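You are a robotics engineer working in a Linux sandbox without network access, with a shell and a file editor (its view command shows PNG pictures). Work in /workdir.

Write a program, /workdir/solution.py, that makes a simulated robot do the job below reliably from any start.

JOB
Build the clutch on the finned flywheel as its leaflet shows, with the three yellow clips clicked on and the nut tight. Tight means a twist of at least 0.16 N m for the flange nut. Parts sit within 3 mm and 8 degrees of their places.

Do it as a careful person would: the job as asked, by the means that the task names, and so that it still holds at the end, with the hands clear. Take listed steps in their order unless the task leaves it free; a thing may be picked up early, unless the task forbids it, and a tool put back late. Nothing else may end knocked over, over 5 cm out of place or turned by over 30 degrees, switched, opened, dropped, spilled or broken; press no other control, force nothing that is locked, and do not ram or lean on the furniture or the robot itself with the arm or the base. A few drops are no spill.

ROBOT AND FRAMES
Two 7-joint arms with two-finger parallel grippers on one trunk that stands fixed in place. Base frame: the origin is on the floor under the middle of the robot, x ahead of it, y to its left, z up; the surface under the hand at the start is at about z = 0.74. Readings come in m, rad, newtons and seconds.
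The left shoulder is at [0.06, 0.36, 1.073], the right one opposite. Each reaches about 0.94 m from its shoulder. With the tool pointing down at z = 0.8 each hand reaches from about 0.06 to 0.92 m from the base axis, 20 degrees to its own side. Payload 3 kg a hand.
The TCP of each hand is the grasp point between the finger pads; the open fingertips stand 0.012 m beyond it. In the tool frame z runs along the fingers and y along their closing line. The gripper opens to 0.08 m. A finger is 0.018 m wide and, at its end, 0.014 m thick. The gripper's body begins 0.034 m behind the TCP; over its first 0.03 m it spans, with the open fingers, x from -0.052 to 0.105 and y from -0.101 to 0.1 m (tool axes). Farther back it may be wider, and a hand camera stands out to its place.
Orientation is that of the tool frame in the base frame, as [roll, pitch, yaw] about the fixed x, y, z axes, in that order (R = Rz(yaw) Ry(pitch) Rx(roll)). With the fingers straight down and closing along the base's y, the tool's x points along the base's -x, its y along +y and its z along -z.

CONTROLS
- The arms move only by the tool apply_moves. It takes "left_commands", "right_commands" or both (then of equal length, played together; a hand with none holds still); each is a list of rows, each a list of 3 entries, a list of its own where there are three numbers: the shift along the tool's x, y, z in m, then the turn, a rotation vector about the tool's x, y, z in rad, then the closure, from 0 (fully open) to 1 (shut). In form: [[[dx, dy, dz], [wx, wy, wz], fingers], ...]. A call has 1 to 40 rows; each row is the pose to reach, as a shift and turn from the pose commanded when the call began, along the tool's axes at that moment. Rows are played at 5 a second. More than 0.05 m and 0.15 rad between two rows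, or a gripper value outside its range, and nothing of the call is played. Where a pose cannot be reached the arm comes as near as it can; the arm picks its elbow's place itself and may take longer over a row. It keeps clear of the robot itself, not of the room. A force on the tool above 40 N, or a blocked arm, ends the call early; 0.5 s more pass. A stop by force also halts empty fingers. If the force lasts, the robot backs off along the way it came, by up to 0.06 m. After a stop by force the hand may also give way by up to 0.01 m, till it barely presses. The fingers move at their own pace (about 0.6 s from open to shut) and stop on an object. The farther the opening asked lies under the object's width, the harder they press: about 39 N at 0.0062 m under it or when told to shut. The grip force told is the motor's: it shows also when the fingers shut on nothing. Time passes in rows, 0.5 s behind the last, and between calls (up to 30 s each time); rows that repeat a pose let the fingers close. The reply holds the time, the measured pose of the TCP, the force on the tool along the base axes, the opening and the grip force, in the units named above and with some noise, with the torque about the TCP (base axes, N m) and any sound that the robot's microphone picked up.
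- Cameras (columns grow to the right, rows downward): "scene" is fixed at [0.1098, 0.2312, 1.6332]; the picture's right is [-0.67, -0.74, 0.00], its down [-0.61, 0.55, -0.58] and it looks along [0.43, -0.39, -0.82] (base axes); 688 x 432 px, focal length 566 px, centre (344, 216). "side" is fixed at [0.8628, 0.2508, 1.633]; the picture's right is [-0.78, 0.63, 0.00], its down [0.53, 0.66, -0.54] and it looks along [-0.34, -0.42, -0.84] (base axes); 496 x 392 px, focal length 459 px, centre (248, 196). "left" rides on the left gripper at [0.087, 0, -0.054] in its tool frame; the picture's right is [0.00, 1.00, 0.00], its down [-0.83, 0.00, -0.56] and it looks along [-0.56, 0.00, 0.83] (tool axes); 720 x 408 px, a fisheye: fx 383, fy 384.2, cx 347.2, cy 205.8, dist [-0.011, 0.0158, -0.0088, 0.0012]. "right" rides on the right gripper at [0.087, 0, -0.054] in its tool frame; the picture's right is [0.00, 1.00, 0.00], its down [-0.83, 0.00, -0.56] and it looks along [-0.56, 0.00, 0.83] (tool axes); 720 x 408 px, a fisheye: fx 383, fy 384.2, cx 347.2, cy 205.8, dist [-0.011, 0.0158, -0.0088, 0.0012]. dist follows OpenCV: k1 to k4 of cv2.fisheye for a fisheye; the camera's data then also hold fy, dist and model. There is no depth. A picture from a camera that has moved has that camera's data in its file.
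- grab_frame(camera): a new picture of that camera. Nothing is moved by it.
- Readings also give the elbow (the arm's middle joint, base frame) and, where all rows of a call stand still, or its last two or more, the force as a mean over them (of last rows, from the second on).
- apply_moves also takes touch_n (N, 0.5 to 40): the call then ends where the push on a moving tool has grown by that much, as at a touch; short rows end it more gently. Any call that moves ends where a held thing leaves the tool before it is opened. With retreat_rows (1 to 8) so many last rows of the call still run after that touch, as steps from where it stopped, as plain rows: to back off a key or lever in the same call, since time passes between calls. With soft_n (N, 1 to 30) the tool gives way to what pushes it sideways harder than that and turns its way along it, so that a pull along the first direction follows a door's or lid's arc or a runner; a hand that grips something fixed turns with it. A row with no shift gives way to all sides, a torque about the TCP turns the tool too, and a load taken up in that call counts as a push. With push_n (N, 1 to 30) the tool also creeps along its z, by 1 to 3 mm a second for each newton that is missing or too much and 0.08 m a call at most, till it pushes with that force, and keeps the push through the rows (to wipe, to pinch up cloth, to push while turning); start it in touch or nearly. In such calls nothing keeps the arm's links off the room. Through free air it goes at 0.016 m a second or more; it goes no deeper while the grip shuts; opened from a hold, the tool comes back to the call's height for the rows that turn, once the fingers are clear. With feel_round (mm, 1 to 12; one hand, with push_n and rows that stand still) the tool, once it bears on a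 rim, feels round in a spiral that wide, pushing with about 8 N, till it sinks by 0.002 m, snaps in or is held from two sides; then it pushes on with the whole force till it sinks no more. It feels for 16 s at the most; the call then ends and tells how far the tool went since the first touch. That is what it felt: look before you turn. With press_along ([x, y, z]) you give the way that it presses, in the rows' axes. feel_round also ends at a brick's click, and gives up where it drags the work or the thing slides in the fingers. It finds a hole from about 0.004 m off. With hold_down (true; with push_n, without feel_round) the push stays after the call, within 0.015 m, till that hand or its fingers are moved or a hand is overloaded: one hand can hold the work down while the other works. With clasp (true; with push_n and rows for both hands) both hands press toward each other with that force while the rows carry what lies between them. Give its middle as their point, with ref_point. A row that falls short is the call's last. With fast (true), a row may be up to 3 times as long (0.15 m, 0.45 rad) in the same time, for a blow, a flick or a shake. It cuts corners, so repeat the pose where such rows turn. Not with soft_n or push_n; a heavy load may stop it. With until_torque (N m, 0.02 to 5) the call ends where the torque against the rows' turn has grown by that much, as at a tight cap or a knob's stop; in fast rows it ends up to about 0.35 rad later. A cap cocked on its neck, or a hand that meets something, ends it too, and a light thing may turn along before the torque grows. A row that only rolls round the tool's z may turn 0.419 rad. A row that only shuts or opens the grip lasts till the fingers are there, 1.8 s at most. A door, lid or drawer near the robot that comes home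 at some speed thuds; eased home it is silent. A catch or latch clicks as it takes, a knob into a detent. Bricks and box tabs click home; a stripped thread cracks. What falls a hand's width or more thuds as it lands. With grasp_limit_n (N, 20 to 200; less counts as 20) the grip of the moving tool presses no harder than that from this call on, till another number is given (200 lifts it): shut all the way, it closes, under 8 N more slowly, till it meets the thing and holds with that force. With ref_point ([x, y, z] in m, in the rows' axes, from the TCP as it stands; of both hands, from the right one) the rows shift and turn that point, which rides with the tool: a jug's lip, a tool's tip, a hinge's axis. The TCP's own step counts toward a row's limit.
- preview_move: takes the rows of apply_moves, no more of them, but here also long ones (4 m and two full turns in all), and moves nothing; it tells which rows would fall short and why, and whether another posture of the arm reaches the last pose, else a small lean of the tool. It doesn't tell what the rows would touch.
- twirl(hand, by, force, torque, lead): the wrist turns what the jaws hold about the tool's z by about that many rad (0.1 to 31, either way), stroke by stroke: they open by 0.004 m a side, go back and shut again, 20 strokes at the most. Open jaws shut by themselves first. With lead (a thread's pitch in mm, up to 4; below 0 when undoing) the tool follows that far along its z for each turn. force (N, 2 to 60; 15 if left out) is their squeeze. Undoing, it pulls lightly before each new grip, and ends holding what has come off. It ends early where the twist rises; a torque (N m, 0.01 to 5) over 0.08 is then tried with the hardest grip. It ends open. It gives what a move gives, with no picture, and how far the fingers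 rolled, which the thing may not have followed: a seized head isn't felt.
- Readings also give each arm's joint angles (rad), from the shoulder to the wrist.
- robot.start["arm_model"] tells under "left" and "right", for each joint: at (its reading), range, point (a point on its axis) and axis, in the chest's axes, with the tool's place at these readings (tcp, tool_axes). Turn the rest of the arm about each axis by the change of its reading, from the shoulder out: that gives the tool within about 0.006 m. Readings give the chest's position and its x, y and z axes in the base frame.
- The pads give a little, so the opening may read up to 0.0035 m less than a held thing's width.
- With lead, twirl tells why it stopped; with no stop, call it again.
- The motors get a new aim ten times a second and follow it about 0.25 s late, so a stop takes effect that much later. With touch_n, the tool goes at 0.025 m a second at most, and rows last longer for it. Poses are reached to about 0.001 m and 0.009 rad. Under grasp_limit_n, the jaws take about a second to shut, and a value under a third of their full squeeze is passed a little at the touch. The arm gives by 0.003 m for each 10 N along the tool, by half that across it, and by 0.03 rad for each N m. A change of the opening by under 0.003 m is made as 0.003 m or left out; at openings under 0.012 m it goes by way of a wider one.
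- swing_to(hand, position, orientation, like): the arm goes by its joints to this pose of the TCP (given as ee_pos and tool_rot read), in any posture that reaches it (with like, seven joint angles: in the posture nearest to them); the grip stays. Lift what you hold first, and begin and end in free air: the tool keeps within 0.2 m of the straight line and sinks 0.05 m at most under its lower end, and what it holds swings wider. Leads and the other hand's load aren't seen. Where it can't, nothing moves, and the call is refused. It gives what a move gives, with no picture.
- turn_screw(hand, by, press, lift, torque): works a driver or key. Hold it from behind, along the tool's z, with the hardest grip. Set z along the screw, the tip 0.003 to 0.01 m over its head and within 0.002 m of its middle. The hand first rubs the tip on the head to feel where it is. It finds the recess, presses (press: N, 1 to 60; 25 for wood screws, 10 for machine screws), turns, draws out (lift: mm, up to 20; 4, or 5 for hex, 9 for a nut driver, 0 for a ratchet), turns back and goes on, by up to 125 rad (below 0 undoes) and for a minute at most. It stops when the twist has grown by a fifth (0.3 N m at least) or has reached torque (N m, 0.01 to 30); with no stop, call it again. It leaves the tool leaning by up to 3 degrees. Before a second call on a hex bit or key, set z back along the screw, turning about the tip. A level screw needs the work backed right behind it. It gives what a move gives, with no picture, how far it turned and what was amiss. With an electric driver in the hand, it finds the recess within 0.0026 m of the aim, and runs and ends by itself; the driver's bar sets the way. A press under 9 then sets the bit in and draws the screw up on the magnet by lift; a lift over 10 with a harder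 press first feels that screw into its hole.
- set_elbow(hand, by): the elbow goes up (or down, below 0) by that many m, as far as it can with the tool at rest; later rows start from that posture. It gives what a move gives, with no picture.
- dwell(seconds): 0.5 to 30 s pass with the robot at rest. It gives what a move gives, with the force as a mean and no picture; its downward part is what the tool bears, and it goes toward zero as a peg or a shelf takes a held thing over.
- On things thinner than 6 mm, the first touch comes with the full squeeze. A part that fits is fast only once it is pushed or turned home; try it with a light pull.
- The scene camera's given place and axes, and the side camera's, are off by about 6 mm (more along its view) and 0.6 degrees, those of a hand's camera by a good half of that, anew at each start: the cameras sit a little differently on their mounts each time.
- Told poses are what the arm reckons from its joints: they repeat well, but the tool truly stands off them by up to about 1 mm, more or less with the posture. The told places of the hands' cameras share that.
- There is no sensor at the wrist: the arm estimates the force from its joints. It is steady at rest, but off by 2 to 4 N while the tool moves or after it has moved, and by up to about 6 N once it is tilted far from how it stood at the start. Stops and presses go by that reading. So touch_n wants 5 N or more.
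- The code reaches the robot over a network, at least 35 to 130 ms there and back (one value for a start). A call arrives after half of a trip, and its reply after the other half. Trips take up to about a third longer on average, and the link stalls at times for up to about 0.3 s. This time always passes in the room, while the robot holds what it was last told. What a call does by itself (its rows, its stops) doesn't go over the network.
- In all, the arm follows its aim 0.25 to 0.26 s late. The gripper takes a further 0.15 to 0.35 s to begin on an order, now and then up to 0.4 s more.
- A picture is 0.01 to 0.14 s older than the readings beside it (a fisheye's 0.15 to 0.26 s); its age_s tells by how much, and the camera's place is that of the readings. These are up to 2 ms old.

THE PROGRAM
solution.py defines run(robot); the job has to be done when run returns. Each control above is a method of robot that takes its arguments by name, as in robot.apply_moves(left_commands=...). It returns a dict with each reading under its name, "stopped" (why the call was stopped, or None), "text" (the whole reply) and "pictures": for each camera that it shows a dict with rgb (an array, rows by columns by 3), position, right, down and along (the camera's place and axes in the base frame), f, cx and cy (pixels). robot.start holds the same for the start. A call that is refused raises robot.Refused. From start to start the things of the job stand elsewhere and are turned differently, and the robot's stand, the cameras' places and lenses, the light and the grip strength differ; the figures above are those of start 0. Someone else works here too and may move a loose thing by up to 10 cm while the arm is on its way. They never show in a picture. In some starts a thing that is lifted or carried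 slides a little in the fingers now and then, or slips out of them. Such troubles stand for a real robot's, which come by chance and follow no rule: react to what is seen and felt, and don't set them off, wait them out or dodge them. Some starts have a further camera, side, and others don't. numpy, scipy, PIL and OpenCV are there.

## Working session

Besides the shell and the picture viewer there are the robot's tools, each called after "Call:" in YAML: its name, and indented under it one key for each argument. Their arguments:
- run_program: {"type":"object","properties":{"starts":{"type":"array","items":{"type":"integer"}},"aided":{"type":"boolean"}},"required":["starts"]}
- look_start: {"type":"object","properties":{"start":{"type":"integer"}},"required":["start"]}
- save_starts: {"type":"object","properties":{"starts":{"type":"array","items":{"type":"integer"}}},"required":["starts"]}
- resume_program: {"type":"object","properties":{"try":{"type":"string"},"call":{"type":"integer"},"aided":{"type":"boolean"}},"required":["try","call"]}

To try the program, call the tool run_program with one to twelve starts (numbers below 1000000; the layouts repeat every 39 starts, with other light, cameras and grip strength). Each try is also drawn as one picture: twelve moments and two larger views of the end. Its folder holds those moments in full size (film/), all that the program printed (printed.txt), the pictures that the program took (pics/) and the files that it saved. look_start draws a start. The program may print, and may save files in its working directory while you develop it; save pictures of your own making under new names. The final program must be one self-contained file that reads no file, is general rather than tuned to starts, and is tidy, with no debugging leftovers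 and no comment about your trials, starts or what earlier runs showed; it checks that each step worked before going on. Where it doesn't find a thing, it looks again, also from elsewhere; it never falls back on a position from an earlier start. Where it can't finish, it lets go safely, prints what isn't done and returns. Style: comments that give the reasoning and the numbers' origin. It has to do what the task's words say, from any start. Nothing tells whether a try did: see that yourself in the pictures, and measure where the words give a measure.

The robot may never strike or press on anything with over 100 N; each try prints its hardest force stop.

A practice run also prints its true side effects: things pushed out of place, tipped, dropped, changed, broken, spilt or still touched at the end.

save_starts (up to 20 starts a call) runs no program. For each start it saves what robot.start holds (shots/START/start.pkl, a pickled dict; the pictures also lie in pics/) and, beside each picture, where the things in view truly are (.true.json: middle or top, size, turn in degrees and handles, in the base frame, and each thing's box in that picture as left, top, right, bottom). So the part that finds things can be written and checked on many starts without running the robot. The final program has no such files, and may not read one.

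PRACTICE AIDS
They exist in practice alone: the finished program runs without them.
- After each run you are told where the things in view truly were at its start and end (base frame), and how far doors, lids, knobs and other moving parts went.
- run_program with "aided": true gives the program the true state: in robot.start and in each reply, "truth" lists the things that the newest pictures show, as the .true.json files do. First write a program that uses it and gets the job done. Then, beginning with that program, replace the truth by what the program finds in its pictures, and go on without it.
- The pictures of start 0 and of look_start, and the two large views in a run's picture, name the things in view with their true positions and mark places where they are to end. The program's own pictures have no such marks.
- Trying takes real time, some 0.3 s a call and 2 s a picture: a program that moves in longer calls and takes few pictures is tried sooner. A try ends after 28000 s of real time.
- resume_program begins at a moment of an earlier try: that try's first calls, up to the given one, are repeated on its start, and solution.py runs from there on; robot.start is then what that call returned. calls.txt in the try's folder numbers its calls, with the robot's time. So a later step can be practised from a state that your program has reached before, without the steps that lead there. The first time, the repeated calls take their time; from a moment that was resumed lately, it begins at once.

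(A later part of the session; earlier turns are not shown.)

```bash
cd /workdir; cat src/30_vision.py src/40_hand.py
```

```text
# ---------------------------------------------------------------------------
# Pictures
# ---------------------------------------------------------------------------

TIP = 12 * MM           # the fingertips stand this far beyond the TCP
WIDE = 80 * MM


def box(xs, ys, zs):
    return np.array([(x, y, z) for x in xs for y in ys for z in zs], float) * MM


def camera_pose(picture):
    axes = np.array([picture["right"], picture["down"], picture["along"]]).T
    return Pose(picture["position"], Rotation.from_matrix(axes).as_matrix())


class View:
    """One picture of a hand's fisheye camera."""

    def __init__(self, hand, picture):
        self.hand, self.tool, self.opening = hand, hand.pose, hand.opening
        self.focal = np.array([picture["f"], picture.get("fy", picture["f"])])
        self.centre = np.array([picture["cx"], picture["cy"]])
        self.dist = np.append(np.asarray(picture["dist"])[::-1], 1.0)
        # In logarithms an edge is as strong in shade as in light; the 12 grey
        # levels that are added keep the grain of black areas from counting.
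        smooth = cv2.GaussianBlur(picture["rgb"].astype(np.float32), (0, 0), 0.7)
        self.image = np.log(smooth + 12)
        tone = np.log(cv2.GaussianBlur(smooth, (0, 0), 0.7) + 3)
        self.chroma = tone[..., :2] - tone[..., 1:]
        self.clear = np.zeros(smooth.shape[:2], np.uint8)
        self.clear[3:-3, 3:-3] = 1
        half = self.opening / 2 / MM
        for s in (1, -1):
            pad = box((-9, 9), (s * half, s * (half + 14)), (-7, 11))
            root = box((-11, 11), (s * (half + 14), s * (half + 27)), (-27,))
            self.cover(self.tool(pad))
            self.cover(self.tool(np.vstack([box((-9, 9), (s * (half + 6), s * (half + 15)), (-6,)), root])))

    @property
    def camera(self):
        return self.tool @ self.hand.mount

    def project(self, points):
        q = self.camera.inverse()(points)
        r = np.hypot(q[..., 0], q[..., 1]) + 1e-12
        angle = np.arctan2(r, q[..., 2])
        return q[..., :2] * (angle * np.polyval(self.dist, angle ** 2) / r)[..., None] * self.focal + self.centre

    def paint(self, mask, points, value, margin=2):
        """Fill the convex outline of these points in a mask."""
        hull = cv2.convexHull(np.round(self.project(points)).astype(np.int32))
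        cv2.fillConvexPoly(mask, hull, value)
        cv2.polylines(mask, [hull], True, value, 2 * margin + 1)

    def cover(self, points):
        """Leave out of all measurements what lies behind these points."""
        self.paint(self.clear, points, 0)

    @staticmethod
    def sample(image, pixels, smooth=cv2.INTER_LINEAR):
        grid = np.atleast_2d(pixels[..., 0]), np.atleast_2d(pixels[..., 1])
        values = cv2.remap(image, *(g.astype(np.float32) for g in grid), smooth)
        return values.reshape(pixels.shape[:-1] + image.shape[2:])

    def shows(self, pixels):
        return self.sample(self.clear, pixels, cv2.INTER_NEAREST) > 0

    def colour(self, pixels):
        """Red over green and green over blue, in logarithms, as one complex number.

        It is divided by the same for the table, which takes out the camera's cast.
        """
        return self.sample(self.chroma, pixels) @ (1, 1j) / self.hand.wood

    def misses(self, edges, reach):
        """Look across each edge for its image, up to reach pixels either way.

        Returns how far off it lies (NaN where there is none), and by how many
        pixels a shift of the point along the base axes would close that gap.
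        """
        points = edges[:, :3]
        pixels = self.project(points)
        slope = np.stack([self.project(points + 1e-5 * e) - pixels for e in np.eye(3)], axis=2) / 1e-5
        along = np.einsum("nij,nj->ni", slope, edges[:, 3:])
        along /= np.linalg.norm(along, axis=1, keepdims=True) + 1e-9
        across = along[:, ::-1] * (1, -1)
        steps = np.arange(-reach - 1, reach + 1.1, 0.5)
        track = pixels[:, None] + steps[:, None] * across[:, None]
        # Three tracks side by side calm the grain.
        profile = sum(self.sample(self.image, track + s * along[:, None], cv2.INTER_CUBIC) for s in (-1, 0, 1)) / 3
        grey = np.exp(profile)
        change = np.linalg.norm(grey[:, 2:] - grey[:, :-2], axis=2) / grey.mean(axis=(1, 2))[:, None]
        before, here, after = change[:, :-2], change[:, 1:-1], change[:, 2:]
        steps = steps[2:-2]
        # Of several edges take a strong and near one; 0.05 is twice the grain.
        merit = np.where((here >= before) & (here > after) & (here > 0.05),
                         np.minimum(here, 0.3) * np.exp(-(steps / reach) ** 2), 0)
        best = np.arange(len(points)), merit.argmax(axis=1)
        bend = before[best] - 2 * here[best] + after[best]
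        gap = steps[best[1]] + 0.25 * (before[best] - after[best]) / np.minimum(bend, -1e-9)
        return np.where(merit[best] > 0, gap, np.nan), np.einsum("ni,nij->nj", across, slope)


def corners(shape, pose):
    """For each cylinder of a part, the points round its two rims."""
    rim = np.array([heading(a) for a in np.arange(24) * TURN / 24])
    return [pose(np.vstack([rim * radius + (x, y, z) for z in (low, high)]))
            for x, y, radius, low, high in shape.solids]


def visible_edges(view, shape, pose, behind=None):
    """The part's edges that this picture can show, in the base frame.

    behind is another (shape, pose) that may hide some of them.
    """
    eye = pose.inverse()(view.camera.pos)
    edges = shape.edges(eye)
    edges = moved(edges[~hidden(edges[:, :3], eye, shape.solids)], pose)
    if behind:
        back = behind[1].inverse()
        edges = edges[~hidden(back(edges[:, :3]), back(view.camera.pos), behind[0].solids)]
    return edges[view.shows(view.project(edges[:, :3]))] if len(edges) else edges


def solve(rows, gaps, prior, reach):
    """Least squares in which stray edges count little; unknowns are in units of their spread."""
    step = np.zeros(len(prior))
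    for scale in (reach, reach / 2, max(reach / 4, 0.5), max(reach / 4, 0.5)):
        # Neighbouring points of an edge err alike, so each counts as good to 1 px.
        weight = 1 / (1 + ((gaps - rows @ step) / scale) ** 2)
        step = np.linalg.solve(rows.T @ (rows * weight[:, None]) + np.eye(len(prior)),
                               rows.T @ (gaps * weight) - prior)
    return step


def spread(shift, height=0.0, tilt=0.0, turn=0.0):
    """How far a pose may be off, in mm and rad, as a matrix in the base axes."""
    return np.diag([shift * MM, shift * MM, height * MM, tilt, tilt, turn])


def match(views, shape, pose, behind=None):
    """The share of the part's edges that the pictures show within a pixel of their place."""
    gaps = [view.misses(edges, 2)[0] for view in views
            if len(edges := visible_edges(view, shape, pose, behind))]
    gaps = np.concatenate(gaps) if gaps else np.zeros(0)
    return np.sum(abs(gaps) < 1) / max(len(gaps), 15)


def fit(views, shape, pose, doubt, reaches=(5, 3, 2, 2), behind=None):
    """Move a part's pose, within the doubt (see spread), till its edges lie on those pictured."""
    total = np.zeros(6)
    for reach in reaches:
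        rows, gaps = [np.zeros((0, 6))], [np.zeros(0)]
        for view in views:
            edges = visible_edges(view, shape, pose, behind)
            if len(edges):
                gap, pull = view.misses(edges, reach)
                found = ~np.isnan(gap)
                rows.append(np.c_[pull, np.cross(edges[:, :3] - pose.pos, pull)][found] @ doubt)
                gaps.append(gap[found])
        step = solve(np.vstack(rows), np.concatenate(gaps), total, reach)
        total += step
        pose = pose.nudged(doubt @ step)
    return pose


def search(view, shape, centre, half, step, most=8):
    """Level poses of a part within half of centre, as (score, pose), best first.

    The picture is redrawn as seen from above at the height of the part's top
    face, where that face has the same outline wherever it lies. Edges are
    compared by direction alone, as glare can make a dark part a bright one.
    """
    size = fft.next_fast_len(int(2 * (half + shape.radius) / step) + 4)
    offsets = (np.arange(size) - size // 2) * step
    x, y = np.meshgrid(centre[0] + offsets, centre[1] + offsets, indexing="ij")
    pixels = view.project(np.stack([x, y, np.full_like(x, centre[2] + shape.face[0, 2])], axis=-1))
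    above = cv2.GaussianBlur(view.sample(view.image, pixels), (0, 0), 0.8)
    slope = cv2.Sobel(above, -1, 0, 1, scale=1 / 8) + 1j * cv2.Sobel(above, -1, 1, 0, scale=1 / 8)
    field = (slope ** 2).sum(axis=2)      # squaring makes opposite directions equal
    field *= ndimage.binary_erosion(view.shows(pixels), iterations=2) / (abs(field) + 0.04 ** 2)
    spectrum = fft.fft2(field.astype(np.complex64))
    turns = max(1, int(shape.period * shape.radius / (2.5 * step)))
    best, best_yaw = np.zeros((size, size)), np.zeros((size, size))
    for yaw in np.arange(turns) * shape.period / turns:
        edges = moved(shape.face - np.r_[shape.middle, 0, 0, 0], Pose.flat((0, 0, 0), yaw))
        pattern = np.zeros((size, size), np.complex64)
        np.add.at(pattern, tuple(np.round(edges[:, :2].T / step).astype(int)), -(edges[:, 3] + 1j * edges[:, 4]) ** 2)
        score = fft.ifft2(spectrum * fft.fft2(pattern).conj()).real / len(edges)
        best_yaw[score > best] = yaw
        best = np.maximum(best, score)
    best[np.maximum(abs(x - centre[0]), abs(y - centre[1])) > half] = 0
    peaks = np.argwhere((best > 0.25) & (best == ndimage.maximum_filter(best, int(shape.radius / step) | 1)))
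    peaks = sorted(map(tuple, peaks), key=lambda p: -best[p])[:most]
    return [(best[p], Pose.flat((x[p], y[p], centre[2]), best_yaw[p]) @ Pose(-shape.middle)) for p in peaks]


def turn_to_match(views, shape, pose, behind=None):
    """Try a round part's turn in steps of 2 degrees, for its pins or holes."""
    tries = [Pose.flat(pose.pos, yaw) for yaw in np.arange(0, shape.period, np.radians(2))]
    return max(tries, key=lambda p: match(views, shape, p, behind))


def pad_edges(view):
    """Straight edges of the black finger pads: a target fixed to the tool (mm, as pictured).

    They run so that the pad lies on the same side of each.
    """
    half, edges = view.opening / 2 / MM, []
    for s in (1, -1):
        ends = [[(9, s * (half + 2), 9.4), (9, s * (half + 9.5), 9.4)],
                [(9, s * (half + 9.15), 9), (9, s * (half + 9.15), -5)],
                [(-9, s * (half + 8), -5.45), (-9, s * (half + 1), -5.45)]]
        edges += [line(*pair[::s], count=7) for pair in ends]
    return moved(np.vstack(edges), view.tool)


def find_pads(hand, view):
    """First correction of a camera's place: of all shifts up to 13 mm, the one that fits the pads."""
    edges = pad_edges(view)
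    along = view.project(edges[:, :3] + 1e-4 * edges[:, 3:]) - view.project(edges[:, :3])
    inward = along[:, ::-1] * (-1, 1) / np.linalg.norm(along, axis=1, keepdims=True)
    steps = np.arange(-13, 13.1, 0.5) * MM
    shifts = np.stack(np.meshgrid(steps, steps, steps[::2]), axis=-1).reshape(-1, 3)
    grey, scores = view.image.mean(axis=2), []
    for some in np.array_split(shifts, 16):
        pixels = view.project(edges[:, :3] - (some @ view.camera.axes.T)[:, None])
        darker = view.sample(grey, pixels - 2 * inward) - view.sample(grey, pixels + 2 * inward)
        scores.append((np.clip(darker, -0.2, 0.4) * (pixels[..., 1] < len(grey) - 3)).sum(axis=1))
    hand.mount = hand.mount @ Pose(shifts[np.concatenate(scores).argmax()])
    calibrate(hand, [view], reaches=(3, 2, 2))


def calibrate(hand, views, shape=None, pose=None, reaches=(6, 4, 3, 2, 2)):
    """Correct the place of a hand's camera on its mount.

    The finger pads fix it near the TCP. A part that was pictured from several
    sides also fixes its aim; that part's pose is found along with it.
    """
    # The mount is off by some 3 mm and 0.35 degrees; told poses, by 0.2 mm between nearby postures.
    scale = np.r_[[3 * MM] * 3, [0.006] * 3, np.diag(spread(10, 3, 0, 0.1)), [0.2 * MM] * 3 * len(views)]
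    total = np.zeros(len(scale))
    total[:6] = np.r_[hand.mount.pos - hand.told_mount.pos,
                      Rotation.from_matrix(hand.mount.axes @ hand.told_mount.axes.T).as_rotvec()] / scale[:6]
    for reach in reaches:
        rows, gaps = [], []
        for i, view in enumerate(views):
            own = slice(12 + 3 * i, 15 + 3 * i)
            targets = [(pad_edges(view), None)]
            if shape:
                here = Pose(pose.pos + (total * scale)[own], pose.axes)
                targets.append((visible_edges(view, shape, here), here))
            for edges, here in targets:
                if not len(edges):
                    continue
                gap, pull = view.misses(edges, reach)
                row = np.zeros((len(gap), len(scale)))
                row[:, :3] = -pull @ view.tool.axes
                row[:, 3:6] = -np.cross(edges[:, :3] - view.camera.pos, pull) @ view.tool.axes
                if here:
                    row[:, 6:12] = np.c_[pull, np.cross(edges[:, :3] - here.pos, pull)]
                    row[:, own] = pull
                rows.append(row[~np.isnan(gap)] * scale)
                gaps.append(gap[~np.isnan(gap)])
        step = solve(np.vstack(rows), np.concatenate(gaps), total, reach)
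        total += step
        hand.mount = hand.mount.nudged((step * scale)[:6])
        if shape:
            pose = pose.nudged((step * scale)[6:12])
    return pose


# ---------------------------------------------------------------------------
# The arms
# ---------------------------------------------------------------------------

STILL = ((0, 0, 0), (0, 0, 0))
REACH = 0.695           # shoulder to wrist; the arm is straight at 0.72


class Hand:
    def __init__(self, robot, side):
        self.robot, self.side = robot, side
        self.out = 1 if side == "left" else -1          # the way along y to its own side
        start = robot.start
        self.model = {k: np.array(v) for k, v in start["arm_model"][side].items()}
        self.chest = Pose(start["chest position"], np.array(start["chest axes"]).T)
        self.shoulder = self.chest(self.model["point"][0])
        self.snaps = 0          # how often a snap was heard while this hand worked
        self.read(start)
        self.told_mount = self.mount = self.pose.inverse() @ camera_pose(start["pictures"][side])
        self.yaw, self.lean = bearing(self.pose.axes[:, 1]) - np.pi / 2, 0.0
        self.closure = float(np.clip(1 - self.opening / WIDE, 0, 1))
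        self.wood = None        # the table's colour to this hand's camera
        self.load = None

    def read(self, reply):
        mine = lambda name: np.array(reply[f"{self.side}_{name}"], float)
        self.pose = Pose(mine("ee_pos"), Rotation.from_euler("xyz", mine("tool_rot")).as_matrix())
        self.opening, self.squeeze = float(mine("opening")), float(mine("grasp_force"))
        self.force, self.torque = mine("contact_force"), mine("torque")
        self.joints, self.elbow = mine("joint angles"), mine("elbow")
        self.stopped = reply["stopped"]
        self.snaps += any(line.startswith("heard") and "snap" in line for line in reply["text"].splitlines())

    @property
    def pos(self):
        return self.pose.pos

    def look(self):
        """A picture is up to 0.26 s old, so the arm first rests for longer than that."""
        self.read(self.robot.dwell(seconds=0.5))
        return View(self, self.robot.grab_frame(camera=self.side)["pictures"][self.side])

    def play(self, rows, **options):
        rows = [[[float(v) for v in shift], [float(v) for v in turn], self.closure] for shift, turn in rows]
        self.read(self.robot.apply_moves(**{f"{self.side}_commands": rows}, **options))

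    def move(self, pos, yaw=None, lean=None, pace=0.02, **options):
        """Go straight to a pose; pace is the mean length of a row. False if it was stopped."""
        yaw, lean = self.yaw if yaw is None else yaw, self.lean if lean is None else lean
        start, yaw0, lean0 = self.pose, self.yaw, self.lean
        # What the tool stands off its nominal attitude is taken out on the way.
        slack = Rotation.from_matrix(tool_axes(yaw0, lean0).T @ start.axes).as_rotvec()
        angle = abs(yaw - yaw0) + abs(lean - lean0) + np.linalg.norm(slack)
        count = int(max(1, np.ceil(np.linalg.norm(pos - start.pos) / pace), np.ceil(angle / 0.11)))
        if count > 36:
            return (self.move((start.pos + pos) / 2, (yaw0 + yaw) / 2, (lean0 + lean) / 2, pace, **options)
                    and self.move(pos, yaw, lean, pace, **options))
        rows = []
        for i in range(1, count + 1):
            s = i / count - 0.3 * np.sin(TURN * i / count) / TURN       # eases in and out
            axes = tool_axes(yaw0 + s * (yaw - yaw0), lean0 + s * (lean - lean0)) @ spin((1 - s) * slack)
            rows.append((s * (pos - start.pos) @ start.axes, Rotation.from_matrix(start.axes.T @ axes).as_rotvec()))
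        self.play(rows, **options)
        self.yaw, self.lean = yaw, lean
        if self.stopped:
            self.take_attitude()
        return not self.stopped

    def roll(self, angle, sink=0.0, step=0.35, wait=0, **options):
        """Turn the upright tool clockwise, as seen from above, and go down by sink meanwhile."""
        shares = np.linspace(0, 1, int(np.ceil(abs(angle) / step)) + 1)[1:]
        self.play([STILL] * wait + [((0, 0, s * sink), (0, 0, s * angle)) for s in shares], **options)
        self.take_attitude()

    def take_attitude(self):
        """Take yaw and lean from the readings; a lean within the arm's accuracy counts as none."""
        ahead = bearing(self.pose.axes[:, 1]) - np.pi / 2
        self.yaw = self.wound(ahead, self.pos)
        self.lean = np.round(np.arcsin(self.pose.axes[:, 2] @ heading(ahead)) / 0.05) * 0.05

    def chain(self, joints):
        """The tool's pose at these joint angles, and each joint's axis and a point on it."""
        frame, axes, points = self.chest, [], []
        for turn, axis, point in zip(joints - self.model["at"], self.model["axis"], self.model["point"]):
            axes.append(frame.axes @ axis)
            points.append(frame(point))
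            frame = frame @ Pose(point, spin(turn * axis)) @ Pose(-point)
        return frame @ Pose(self.model["tcp"], self.model["tool_axes"].T), np.array(axes), np.array(points)

    def posture(self, pos, yaw, lean):
        """Joint angles for this stance with the upper arm untwisted, which keeps the elbow on top."""
        ahead = bearing(pos - self.shoulder)
        joints = np.array([-self.out * ahead, 0.4, 0, 2.0, 0, 0.75, -self.out * (ahead - yaw)])
        for _ in range(10):
            tool, axes, points = self.chain(joints)
            miss = np.r_[pos - tool.pos, Rotation.from_matrix(tool_axes(yaw, lean) @ tool.axes.T).as_rotvec()]
            effect = np.c_[np.cross(axes, tool.pos - points), axes].T * (1, 1, 0, 1, 1, 1, 1)
            joints += np.clip(np.linalg.lstsq(effect, miss, rcond=0.01)[0], -0.4, 0.4)
        return np.clip(joints, *self.model["range"].T)

    def swing(self, pos, yaw, lean):
        """Go by the joints. Over many straight moves the elbow would wander, and a wall stands close beside it."""
        try:
            self.read(self.robot.swing_to(
                hand=self.side, position=pos.tolist(), like=self.posture(pos, yaw, lean).tolist(),
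                orientation=Rotation.from_matrix(tool_axes(yaw, lean)).as_euler("xyz").tolist()))
        except self.robot.Refused:
            self.move(pos, yaw, lean)
        self.take_attitude()

    def settle(self, pos):
        """Take out the last half millimetre that friction in the joints leaves."""
        for _ in range(2):
            if apart(pos, self.pos) > 0.4 * MM:
                self.move(self.pos + 0.7 * (pos - self.pos))

    def press(self, force, rows, **options):
        self.play([STILL] * rows, push_n=force, **options)

    def ease(self):
        """Take a push off again: the arm gives 0.3 mm for each newton."""
        self.play([((0, 0, -0.3 * MM * max(self.force[2], 0)), STILL[1])] * 2)

    def set_jaws(self, opening, **options):
        self.closure = float(np.clip(1 - opening / WIDE, 0, 1))
        self.play([STILL] * 3, **options)

    def mid_yaw(self, pos):
        """The yaw at which the last joint is in the middle of its range."""
        return bearing(pos - self.shoulder) + self.out * self.model["range"][6].mean()

    def wound(self, yaw, pos):
        """The yaw, give or take whole turns, that lies nearest to that."""
        return self.mid_yaw(pos) + wrap(yaw - self.mid_yaw(pos))

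    def yaw_range(self, pos):
        """The yaws that keep the last joint 0.2 rad off its stops."""
        half = np.ptp(self.model["range"][6]) / 2 - 0.2
        return self.mid_yaw(pos) - half, self.mid_yaw(pos) + half

    def wrist(self, tool):
        """The wrist's centre lies 0.21 m behind the TCP and 0.088 m aside, toward the shoulder."""
        back = tool((0, 0, -0.21))
        aside = (self.shoulder - back) @ tool.axes * (1, 1, 0)
        return back + 0.088 * tool.axes @ aside / np.linalg.norm(aside)

    def stretch(self, pos, yaw, lean=0.0):
        """How far the wrist is from the shoulder; without end if the yaw is out of range."""
        low, high = self.yaw_range(pos)
        if not low <= yaw <= high:
            return np.inf
        return np.linalg.norm(self.wrist(Pose(pos, tool_axes(yaw, lean))) - self.shoulder)

    def room(self, points, tool, opening):
        """How near the hand and wrist come to any of these points, 30 mm counting as ample."""
        points = points[np.linalg.norm(points - tool((0, 0, -0.15)), axis=1) < 0.25]
        p = tool.inverse()(points) / MM
        p[:, 1] = abs(p[:, 1])
        half = opening / 2 / MM
        boxes = [((-9, 0, -6), (9, half + 14, 12)),          # fingers and what they close over
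                 ((-11, 0, -34), (11, half + 27, -6)),       # their roots
                 ((-52, 0, -110), (40, 101, -34)),           # body
                 ((40, 0, -110), (125, 35, -34))]            # camera
        gaps = [np.linalg.norm(np.maximum(np.maximum(low - p, p - high), 0), axis=1) for low, high in boxes]
        gaps.append(np.hypot(np.maximum(np.hypot(p[:, 0], p[:, 1]) - 65, 0), np.maximum(p[:, 2] + 110, 0)))
        gaps.append(np.linalg.norm(points - self.wrist(tool), axis=1) / MM - 90)
        return np.min(gaps, initial=30) * MM
```

```bash
cd /workdir; cat src/50_bench.py src/60_plan.py
```

```text
# ---------------------------------------------------------------------------
# What stands where
# ---------------------------------------------------------------------------

TABLE = 0.74            # about; measured more closely at the flywheel
CELL = 5 * MM
TALL = 0.45             # height given to a wall: above the wrist at any work pose
KIT = {DRUM: 1, BUSH: 1, SHOE: 3, NUT: 1, CLIP: 3, SHIM: 3}


class Part:
    def __init__(self, shape, pose):
        self.shape, self.pose = shape, pose

    @property
    def middle(self):
        return self.pose(self.shape.middle)

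    @property
    def yaw(self):
        return self.pose.yaw if self.shape.period else 0.0

    def rims(self):
        return np.vstack(corners(self.shape, self.pose))

    def hide_in(self, view):
        for points in corners(self.shape, self.pose):
            view.cover(points)


def on_table(shape):
    """The doubt in the pose of a part whose height is known."""
    return spread(3, 0.1, 0, 0.05 * bool(shape.period))


def share_coloured(view, points, colour):
    """The share of these points that the picture shows in this colour; hidden ones count half."""
    pixels = view.project(points)
    shown = view.shows(pixels)
    return np.sum(shown & (abs(view.colour(pixels) - colour[0]) < colour[1])) / ((len(points) + shown.sum()) / 2)


def coloured(view, shape, pose):
    return share_coloured(view, pose(shape.skin), shape.colour) > 0.45


def find(views, shape, level, count):
    """The likeliest poses of a part in pictures from on high, best first."""
    seen = []
    for view in views:
        # From 0.3 m up, the picture is sharp enough within 0.19 m of this point.
        ahead = view.camera.pos + 0.13 * heading(bearing(view.camera.axes[:, 2]))
        for score, pose in search(view, shape, np.append(ahead[:2], level), 0.19, max(MM, shape.radius / 30)):
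            pose = fit([view], shape, pose, spread(2, turn=0.05), (3, 2, 2))
            # The leaflet shows the same parts, but not with wood all round them.
            around = arc(shape.radius / MM + 8, 0)[:, :3] + pose(shape.middle)
            if coloured(view, shape, pose) and share_coloured(view, around, WOOD) > 0.2:
                seen.append((score * match([view], shape, pose), pose))
    poses = []
    for merit, pose in sorted(seen, key=lambda s: -s[0]):
        if merit > 0.33 and all(apart(pose(shape.middle), p(shape.middle)) > max(shape.radius, 0.014) for p in poses):
            poses.append(pose)
    return poses[:count]


def find_rack(views, near):
    """Wood on wood shows faintly, and one side of a rib passes for the other; so all places along it are tried."""
    starts = [fit(views, RACK, pose, on_table(RACK))
              for view in views for _, pose in search(view, RACK, near, 0.075, 0.7 * MM, 2)]
    poses = sorted((start @ Pose((x * MM, 0, 0)) for start in starts for x in range(-58, 59, 2)),
                   key=lambda p: -match(views, RACK, p))[:8]
    pose = max((fit(views, RACK, p, on_table(RACK)) for p in poses), key=lambda p: match(views, RACK, p), default=None)
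    if pose is None or match(views, RACK, pose) < 0.35:
        raise Trouble("the shims' rack is not to be seen")
    return Part(RACK, pose)


class Bench:
    """The table with the kit on it, and whatever else stands in the hands' way."""

    def __init__(self):
        self.level = TABLE
        self.flywheel, self.rack, self.loose = None, None, []
        self.seated = []                    # (shape, pose on the flywheel)
        self.pending = None                 # the same for a part that is not yet known to be home
        self.fixtures = np.zeros((0, 3))    # points on the walls, the leaflet and other people's things
        self.bare = np.zeros((0, 3))        # points well inside the table top

    def parts(self):
        return [part for part in [self.flywheel, self.rack] + self.loose if part]

    def obstacles(self, *but):
        return np.vstack([self.fixtures] + [part.rims() for part in self.parts() if part not in but])

    def count_seated(self, shape):
        return sum(s is shape for s, _ in self.seated)

    def note(self, seated=None, pending=None):
        self.seated += [seated] * bool(seated)
        self.pending = pending
        self.flywheel.shape = assembly(self.seated, pending)

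    def on_rack(self, point):
        return (abs(self.rack.pose.inverse()(point)[:2]) < (0.062, 0.014)).all()

    def off_rib(self, point):
        """How far along the rack a point lies from the middle of the nearest rib, in mm."""
        return min((self.rack.pose.inverse()(point)[0] / MM - rib for rib in RIBS), key=abs)

    def find_rest(self, views, shim):
        """How a shim lies: flat on the table, the rack or a rib, or leaning on a rib at 35 degrees."""
        poses = []
        for height, tilt in ((0, 0), (RACK_TOP, 0), (RIB_TOP, 0), (10.5, 0.6), (10.5, -0.6)):
            centre = np.append(shim.middle[:2], self.level + height * MM)
            for _, pose in search(views[0], SHIM, centre, 0.015, 0.4 * MM, 2):
                pose = Pose(pose.pos, spin(tilt * self.rack.pose.axes[:, 1]))
                poses.append(fit(views, SHIM, pose, spread(3, 0.5, 0.1 * bool(tilt))))
                poses[-1].pos[2] = centre[2]
        pose = max(poses, key=lambda p: match(views, SHIM, fit(views, SHIM, p, spread(1, 1))), default=None)
        if pose is None or not coloured(views[0], SHIM, pose):
            raise Trouble("a shim is not where it was")
        return pose

    def find_flywheel(self, views):
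        places = [pose.pos for pose in find(views, DISC, self.level, 2)]
        if self.count_seated(BUSH):
            # The drum hides much of the flywheel, and is then the better mark.
            places += [pose.pos - DRUM_SEAT * MM * UP for pose in find(views, DRUM, self.level + DRUM_SEAT * MM, 1)]
        if not places:
            raise Trouble("the flywheel is not to be seen")

        def nearest(place):
            return sorted(views, key=lambda view: apart(view.tool.pos, place))[:3]

        place = max(places, key=lambda p: sum(match([view], DISC, fit([view], DISC, Pose(p), spread(1)))
                                              for view in nearest(p)))
        whole = assembly(self.seated, self.pending)
        return Part(whole, turn_to_match(nearest(place), whole, Pose(place)))

    def take_in(self, views):
        """Find all parts anew. Each is then left out of the pictures, lest a hole in it pass for a small part."""
        self.flywheel, self.loose = self.find_flywheel(views), []
        for view in views:
            self.flywheel.hide_in(view)
        for shape, count in KIT.items():
            if count > self.count_seated(shape):
                # A shim lies up to 15 mm above the table; it is sought at a height in between.
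                level = self.level + 11 * MM * (shape is SHIM)
                for pose in find(views, shape, level, count - self.count_seated(shape)):
                    self.loose.append(Part(shape, pose))
                    for view in views:
                        self.loose[-1].hide_in(view)
        self.map_out(views)

    def map_out(self, views):
        """Map the heights: a point in the air is free if some picture shows the table behind it."""
        grid = np.stack(np.meshgrid(np.arange(0.25, 1.15, CELL), np.arange(-0.8, 0.65, CELL), self.level,
                                    indexing="ij"), axis=-1)[:, :, 0]
        height = np.full(grid.shape[:2], TALL)
        for view in views:
            wood = abs(view.chroma @ (1, 1j) / view.hand.wood - WOOD[0]) < WOOD[1]
            wood = cv2.erode(wood.astype(np.uint8) & view.clear, np.ones((3, 3), np.uint8))
            for rise in np.arange(0, 0.13, 0.01):
                free = view.sample(wood, view.project(grid + rise * UP), cv2.INTER_NEAREST) > 0
                height[free] = np.minimum(height[free], rise)
        for part in self.parts():
            height[np.linalg.norm((grid - part.middle)[..., :2], axis=2) < part.shape.radius + 0.02] = 0
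        height[(height < 0.015) & (ndimage.grey_opening(height, 3) == 0)] = 0       # specks in the grain
        patches = ndimage.label(ndimage.binary_opening(height == 0, np.ones((5, 5))))[0]
        top = patches == np.bincount(patches[patches > 0]).argmax()
        height[:, ~top.any(axis=0)] = TALL
        for j in np.flatnonzero(top.any(axis=0)):
            first, last = np.flatnonzero(top[:, j])[[0, -1]]
            # On the robot's side the table just ends. On the far side the leaflet leans back at 61 degrees.
            height[:first, j] = 0
            height[last:, j] = np.minimum(1.8 * (grid[last:, j, 0] - grid[last, j, 0]), TALL)
        foot = ndimage.minimum_filter(height, 3)
        self.fixtures = np.vstack([(grid + (height - drop)[..., None] * UP)[(height - drop > foot) & (height > 0)]
                                   for drop in np.arange(0, TALL, 0.015)])
        self.bare = grid[::2, ::2][ndimage.binary_erosion(top, iterations=10)[::2, ::2]]


# ---------------------------------------------------------------------------
# Choosing grips and places
# ---------------------------------------------------------------------------

ALL_ROUND = np.arange(24) * TURN / 24
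# Leaning gains reach, or room at a wall. Beyond 0.3 rad the camera would meet the table.
LEANS = (0.0, 0.15, -0.15, 0.3, -0.3, -0.45, -0.6)

# A shoe is held end to end, from its pivot boss to the far corner of its lining:
# only there do the fingers fit in between its neighbours on the flywheel.
SHOE_TURN, SHOE_GRIP = 0.558, (18.9, 16.0, 5.5)

SEATS = {
    SHIM: [Pose(np.append(p, DISC_TOP) * MM) for p in PIVOTS],
    SHOE: [Pose.flat((DISC_TOP + SHIM_THICK) * MM * UP, a) for a in THIRDS],
    CLIP: [Pose(np.append(p, 33.8) * MM) for p in PIVOTS],
    BUSH: [Pose(COLLAR_TOP * MM * UP)],
    DRUM: [Pose(DRUM_SEAT * MM * UP)],
    NUT: [Pose(62 * MM * UP)],
}


class Hold:
    """A way to hold a part, in its own frame and in mm.

    point    where the middle between the fingertips goes
    turns    the tool's yaws that it allows
    feel     the fingertips first touch what the part lies on
    final    the part can go onto the flywheel when held so
    """

    def __init__(self, point, turns, opening, width, feel=False, final=True, cost=0):
        self.point, self.opening, self.width = np.array(point) * MM, opening * MM, width * MM
        self.turns, self.feel, self.final, self.cost = turns, feel, final, cost


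def shim_holds(bench, shim):
    if not bench.on_rack(shim.middle):
        return [Hold((0, 0, 0), ALL_ROUND, 24, 16.8, feel=True)]
    ends, off, flat = bench.rack.yaw + np.array([0, np.pi]), bench.off_rib(shim.middle), shim.pose.tilt < 0.1
    if flat and abs(off) < 7:
        # It overhangs its rib, so the fingertips can go below it if they close along the rack.
        return [Hold((0, 0, -2), ends + np.pi / 2, 24, 16.8), Hold((0, 0, 0), ends, 22, 16.8, feel=True, cost=2)]
    # Between the ribs the jaws close across the rack, 1.5 mm clear of the nearest rib.
    shift = np.sign(off) * max(15.5 - abs(off), 0) * heading(bench.rack.yaw)
    return [Hold(shift - 2 * (not flat) * UP, ends, 22, 16.8, feel=flat, final=flat)]


def holds(bench, part):
    """The heights keep the gripper's body, 46 mm above the fingertips, off the stud once a part is seated."""
    if part is bench.flywheel:
        if bench.count_seated(BUSH):
            return [Hold((0, 0, 63), ALL_ROUND, 24, 8)]
        return [Hold((0, 0, 44), ALL_ROUND, 26, 11.8)]
    if part.shape is SHIM:
        return shim_holds(bench, part)
    return {
        SHOE: [Hold(SHOE_GRIP, SHOE_TURN + np.array([0, np.pi]), 60, 51.5),
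               Hold(26.4 * heading(0.8) + 4 * UP, 0.8 + np.array([1, -1]) * np.pi / 2, 32, 19.5, final=False)],
        CLIP: [Hold((0, 0, 2.5), ALL_ROUND, 24, 13.7)],
        BUSH: [Hold((0, 0, 18), ALL_ROUND, 36, 21.5)],
        # The drum would swivel between the pads when pushed; fingertips on its web keep it level.
        DRUM: [Hold((0, 0, DRUM_WEB), ALL_ROUND, 44, 34, feel=True)],
        NUT: [Hold((0, 0, 5), np.pi / 2 + np.arange(6) * TURN / 6, 34, 19)],
    }[part.shape]


def effort(hand, obstacles, pos, yaw, lean, opening):
    """How ill a pose suits the hand; without end if it is out of reach or leaves under 3 mm of room."""
    stretch = hand.stretch(pos, yaw, lean)
    if stretch > REACH:
        return np.inf
    room = hand.room(obstacles, Pose(pos, tool_axes(yaw, lean)), opening)
    if room < 3 * MM:
        return np.inf
    return (3 * (1 - room / 0.03) ** 2 + 4 * abs(lean) + 30 * max(stretch - 0.67, 0)
            + 0.1 * abs(yaw - bearing(pos - hand.shoulder)))


class Grip:
    """A hold as one hand takes it."""

    def __init__(self, hand, hold, turn, lean):
        self.hand, self.hold, self.turn, self.lean = hand, hold, turn, lean

    def stance(self, part):
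        """Position, yaw and lean of the tool."""
        tips = Pose.flat(part.pose.pos, part.yaw)(self.hold.point)
        yaw = self.hand.wound(part.yaw + self.turn, tips)
        # A leaning finger takes the part 4 mm from its low corner, which stays at the hold's height.
        pad = (5 * MM * np.sign(self.lean), 0, TIP)
        return tips + 4 * MM * abs(np.sin(self.lean)) * UP - tool_axes(yaw, self.lean) @ pad, yaw, self.lean


def grips(bench, part, hands, leans, without=None):
    """All grips that are possible where the part lies, as (effort, grip), best first."""
    obstacles = bench.obstacles(part, without, bench.rack if part.shape is SHIM else None)
    tries = [Grip(hand, hold, turn, lean)
             for hand in hands for hold in holds(bench, part) for turn in hold.turns for lean in leans]
    rated = [(effort(grip.hand, obstacles, *grip.stance(part), grip.hold.opening) + grip.hold.cost, grip)
             for grip in tries]
    return sorted((pair for pair in rated if pair[0] < np.inf), key=lambda pair: pair[0])


def in_the_way(bench, part, hands):
    """The neighbour that keeps the hands from a part, if there is one."""
    if not grips(bench, part, hands, LEANS):
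        for other in sorted([bench.flywheel] + bench.loose, key=lambda p: apart(p.middle, part.middle))[1:4]:
            if grips(bench, part, hands, LEANS, other):
                return other


def seat_yaw(bench, shape, seat, grip):
    """The best yaw of the tool over a seat, as (effort, yaw)."""
    hand, target = grip.hand, bench.flywheel.pose @ seat
    if shape is SHOE:
        # With the camera outside the ring of pins, the shaft hides nothing.
        tries = [(0.3 * (grip.turn == SHOE_TURN), target.yaw + grip.turn)]
    elif shape in (SHIM, CLIP):
        inward = bearing(bench.flywheel.middle - target.pos)
        tries = [(abs(off), inward + off) for off in (0, 0.3, -0.3, 0.6, -0.6)]
    elif shape is NUT:
        tries = [(0, hand.mid_yaw(target.pos) + STROKE / 2)]
    else:
        tries = [(0, bearing(target.pos - hand.shoulder))]
    tries = [(cost, hand.wound(yaw, target.pos)) for cost, yaw in tries]
    return min((cost if hand.stretch(target.pos + 0.045 * UP, yaw) < np.inf else np.inf, yaw) for cost, yaw in tries)


def straight_on(bench, part, hand):
    """The best (grip, seat) with which this hand takes the part right onto the flywheel, or None."""
    taken = [seat for shape, seat in bench.seated if shape is part.shape]
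    free = [seat for seat in SEATS[part.shape]
            if not any(apart(seat(part.shape.middle), other(part.shape.middle)) < 0.01 for other in taken)]
    plans = [(cost + seat_yaw(bench, part.shape, seat, grip)[0], grip, seat)
             for cost, grip in grips(bench, part, [hand], [0.0]) if grip.hold.final for seat in free]
    best = min(plans, key=lambda plan: plan[0], default=[np.inf])
    return best[1:] if best[0] < np.inf else None


def can_work(bench, hand, place):
    """Whether the hand can stand upright over any pin, turned any way, with the flywheel at this place."""
    pos = place + 0.042 * UP
    return (hand.stretch(pos, hand.mid_yaw(pos)) < REACH - 0.035
            and all(hand.room(bench.fixtures, Pose(pos - RING * MM * heading(yaw), tool_axes(yaw)), WIDE) > 8 * MM
                    for yaw in ALL_ROUND[::2]))


def free_places(bench, part, near):
    """Places on the bare table for this part, those with room all round and near the given point first."""
    others = bench.obstacles(part)
    room = spatial.KDTree(others[:, :2]).query(bench.bare[:, :2])[0] - part.shape.radius
    ample = 0.025 if part is bench.flywheel else 0.045
    cost = np.linalg.norm((bench.bare - near)[:, :2], axis=1) + 8 * np.maximum(ample - room, 0)
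    return [np.append(bench.bare[i, :2], bench.level) for i in np.argsort(cost) if room[i] > 0.012]
```

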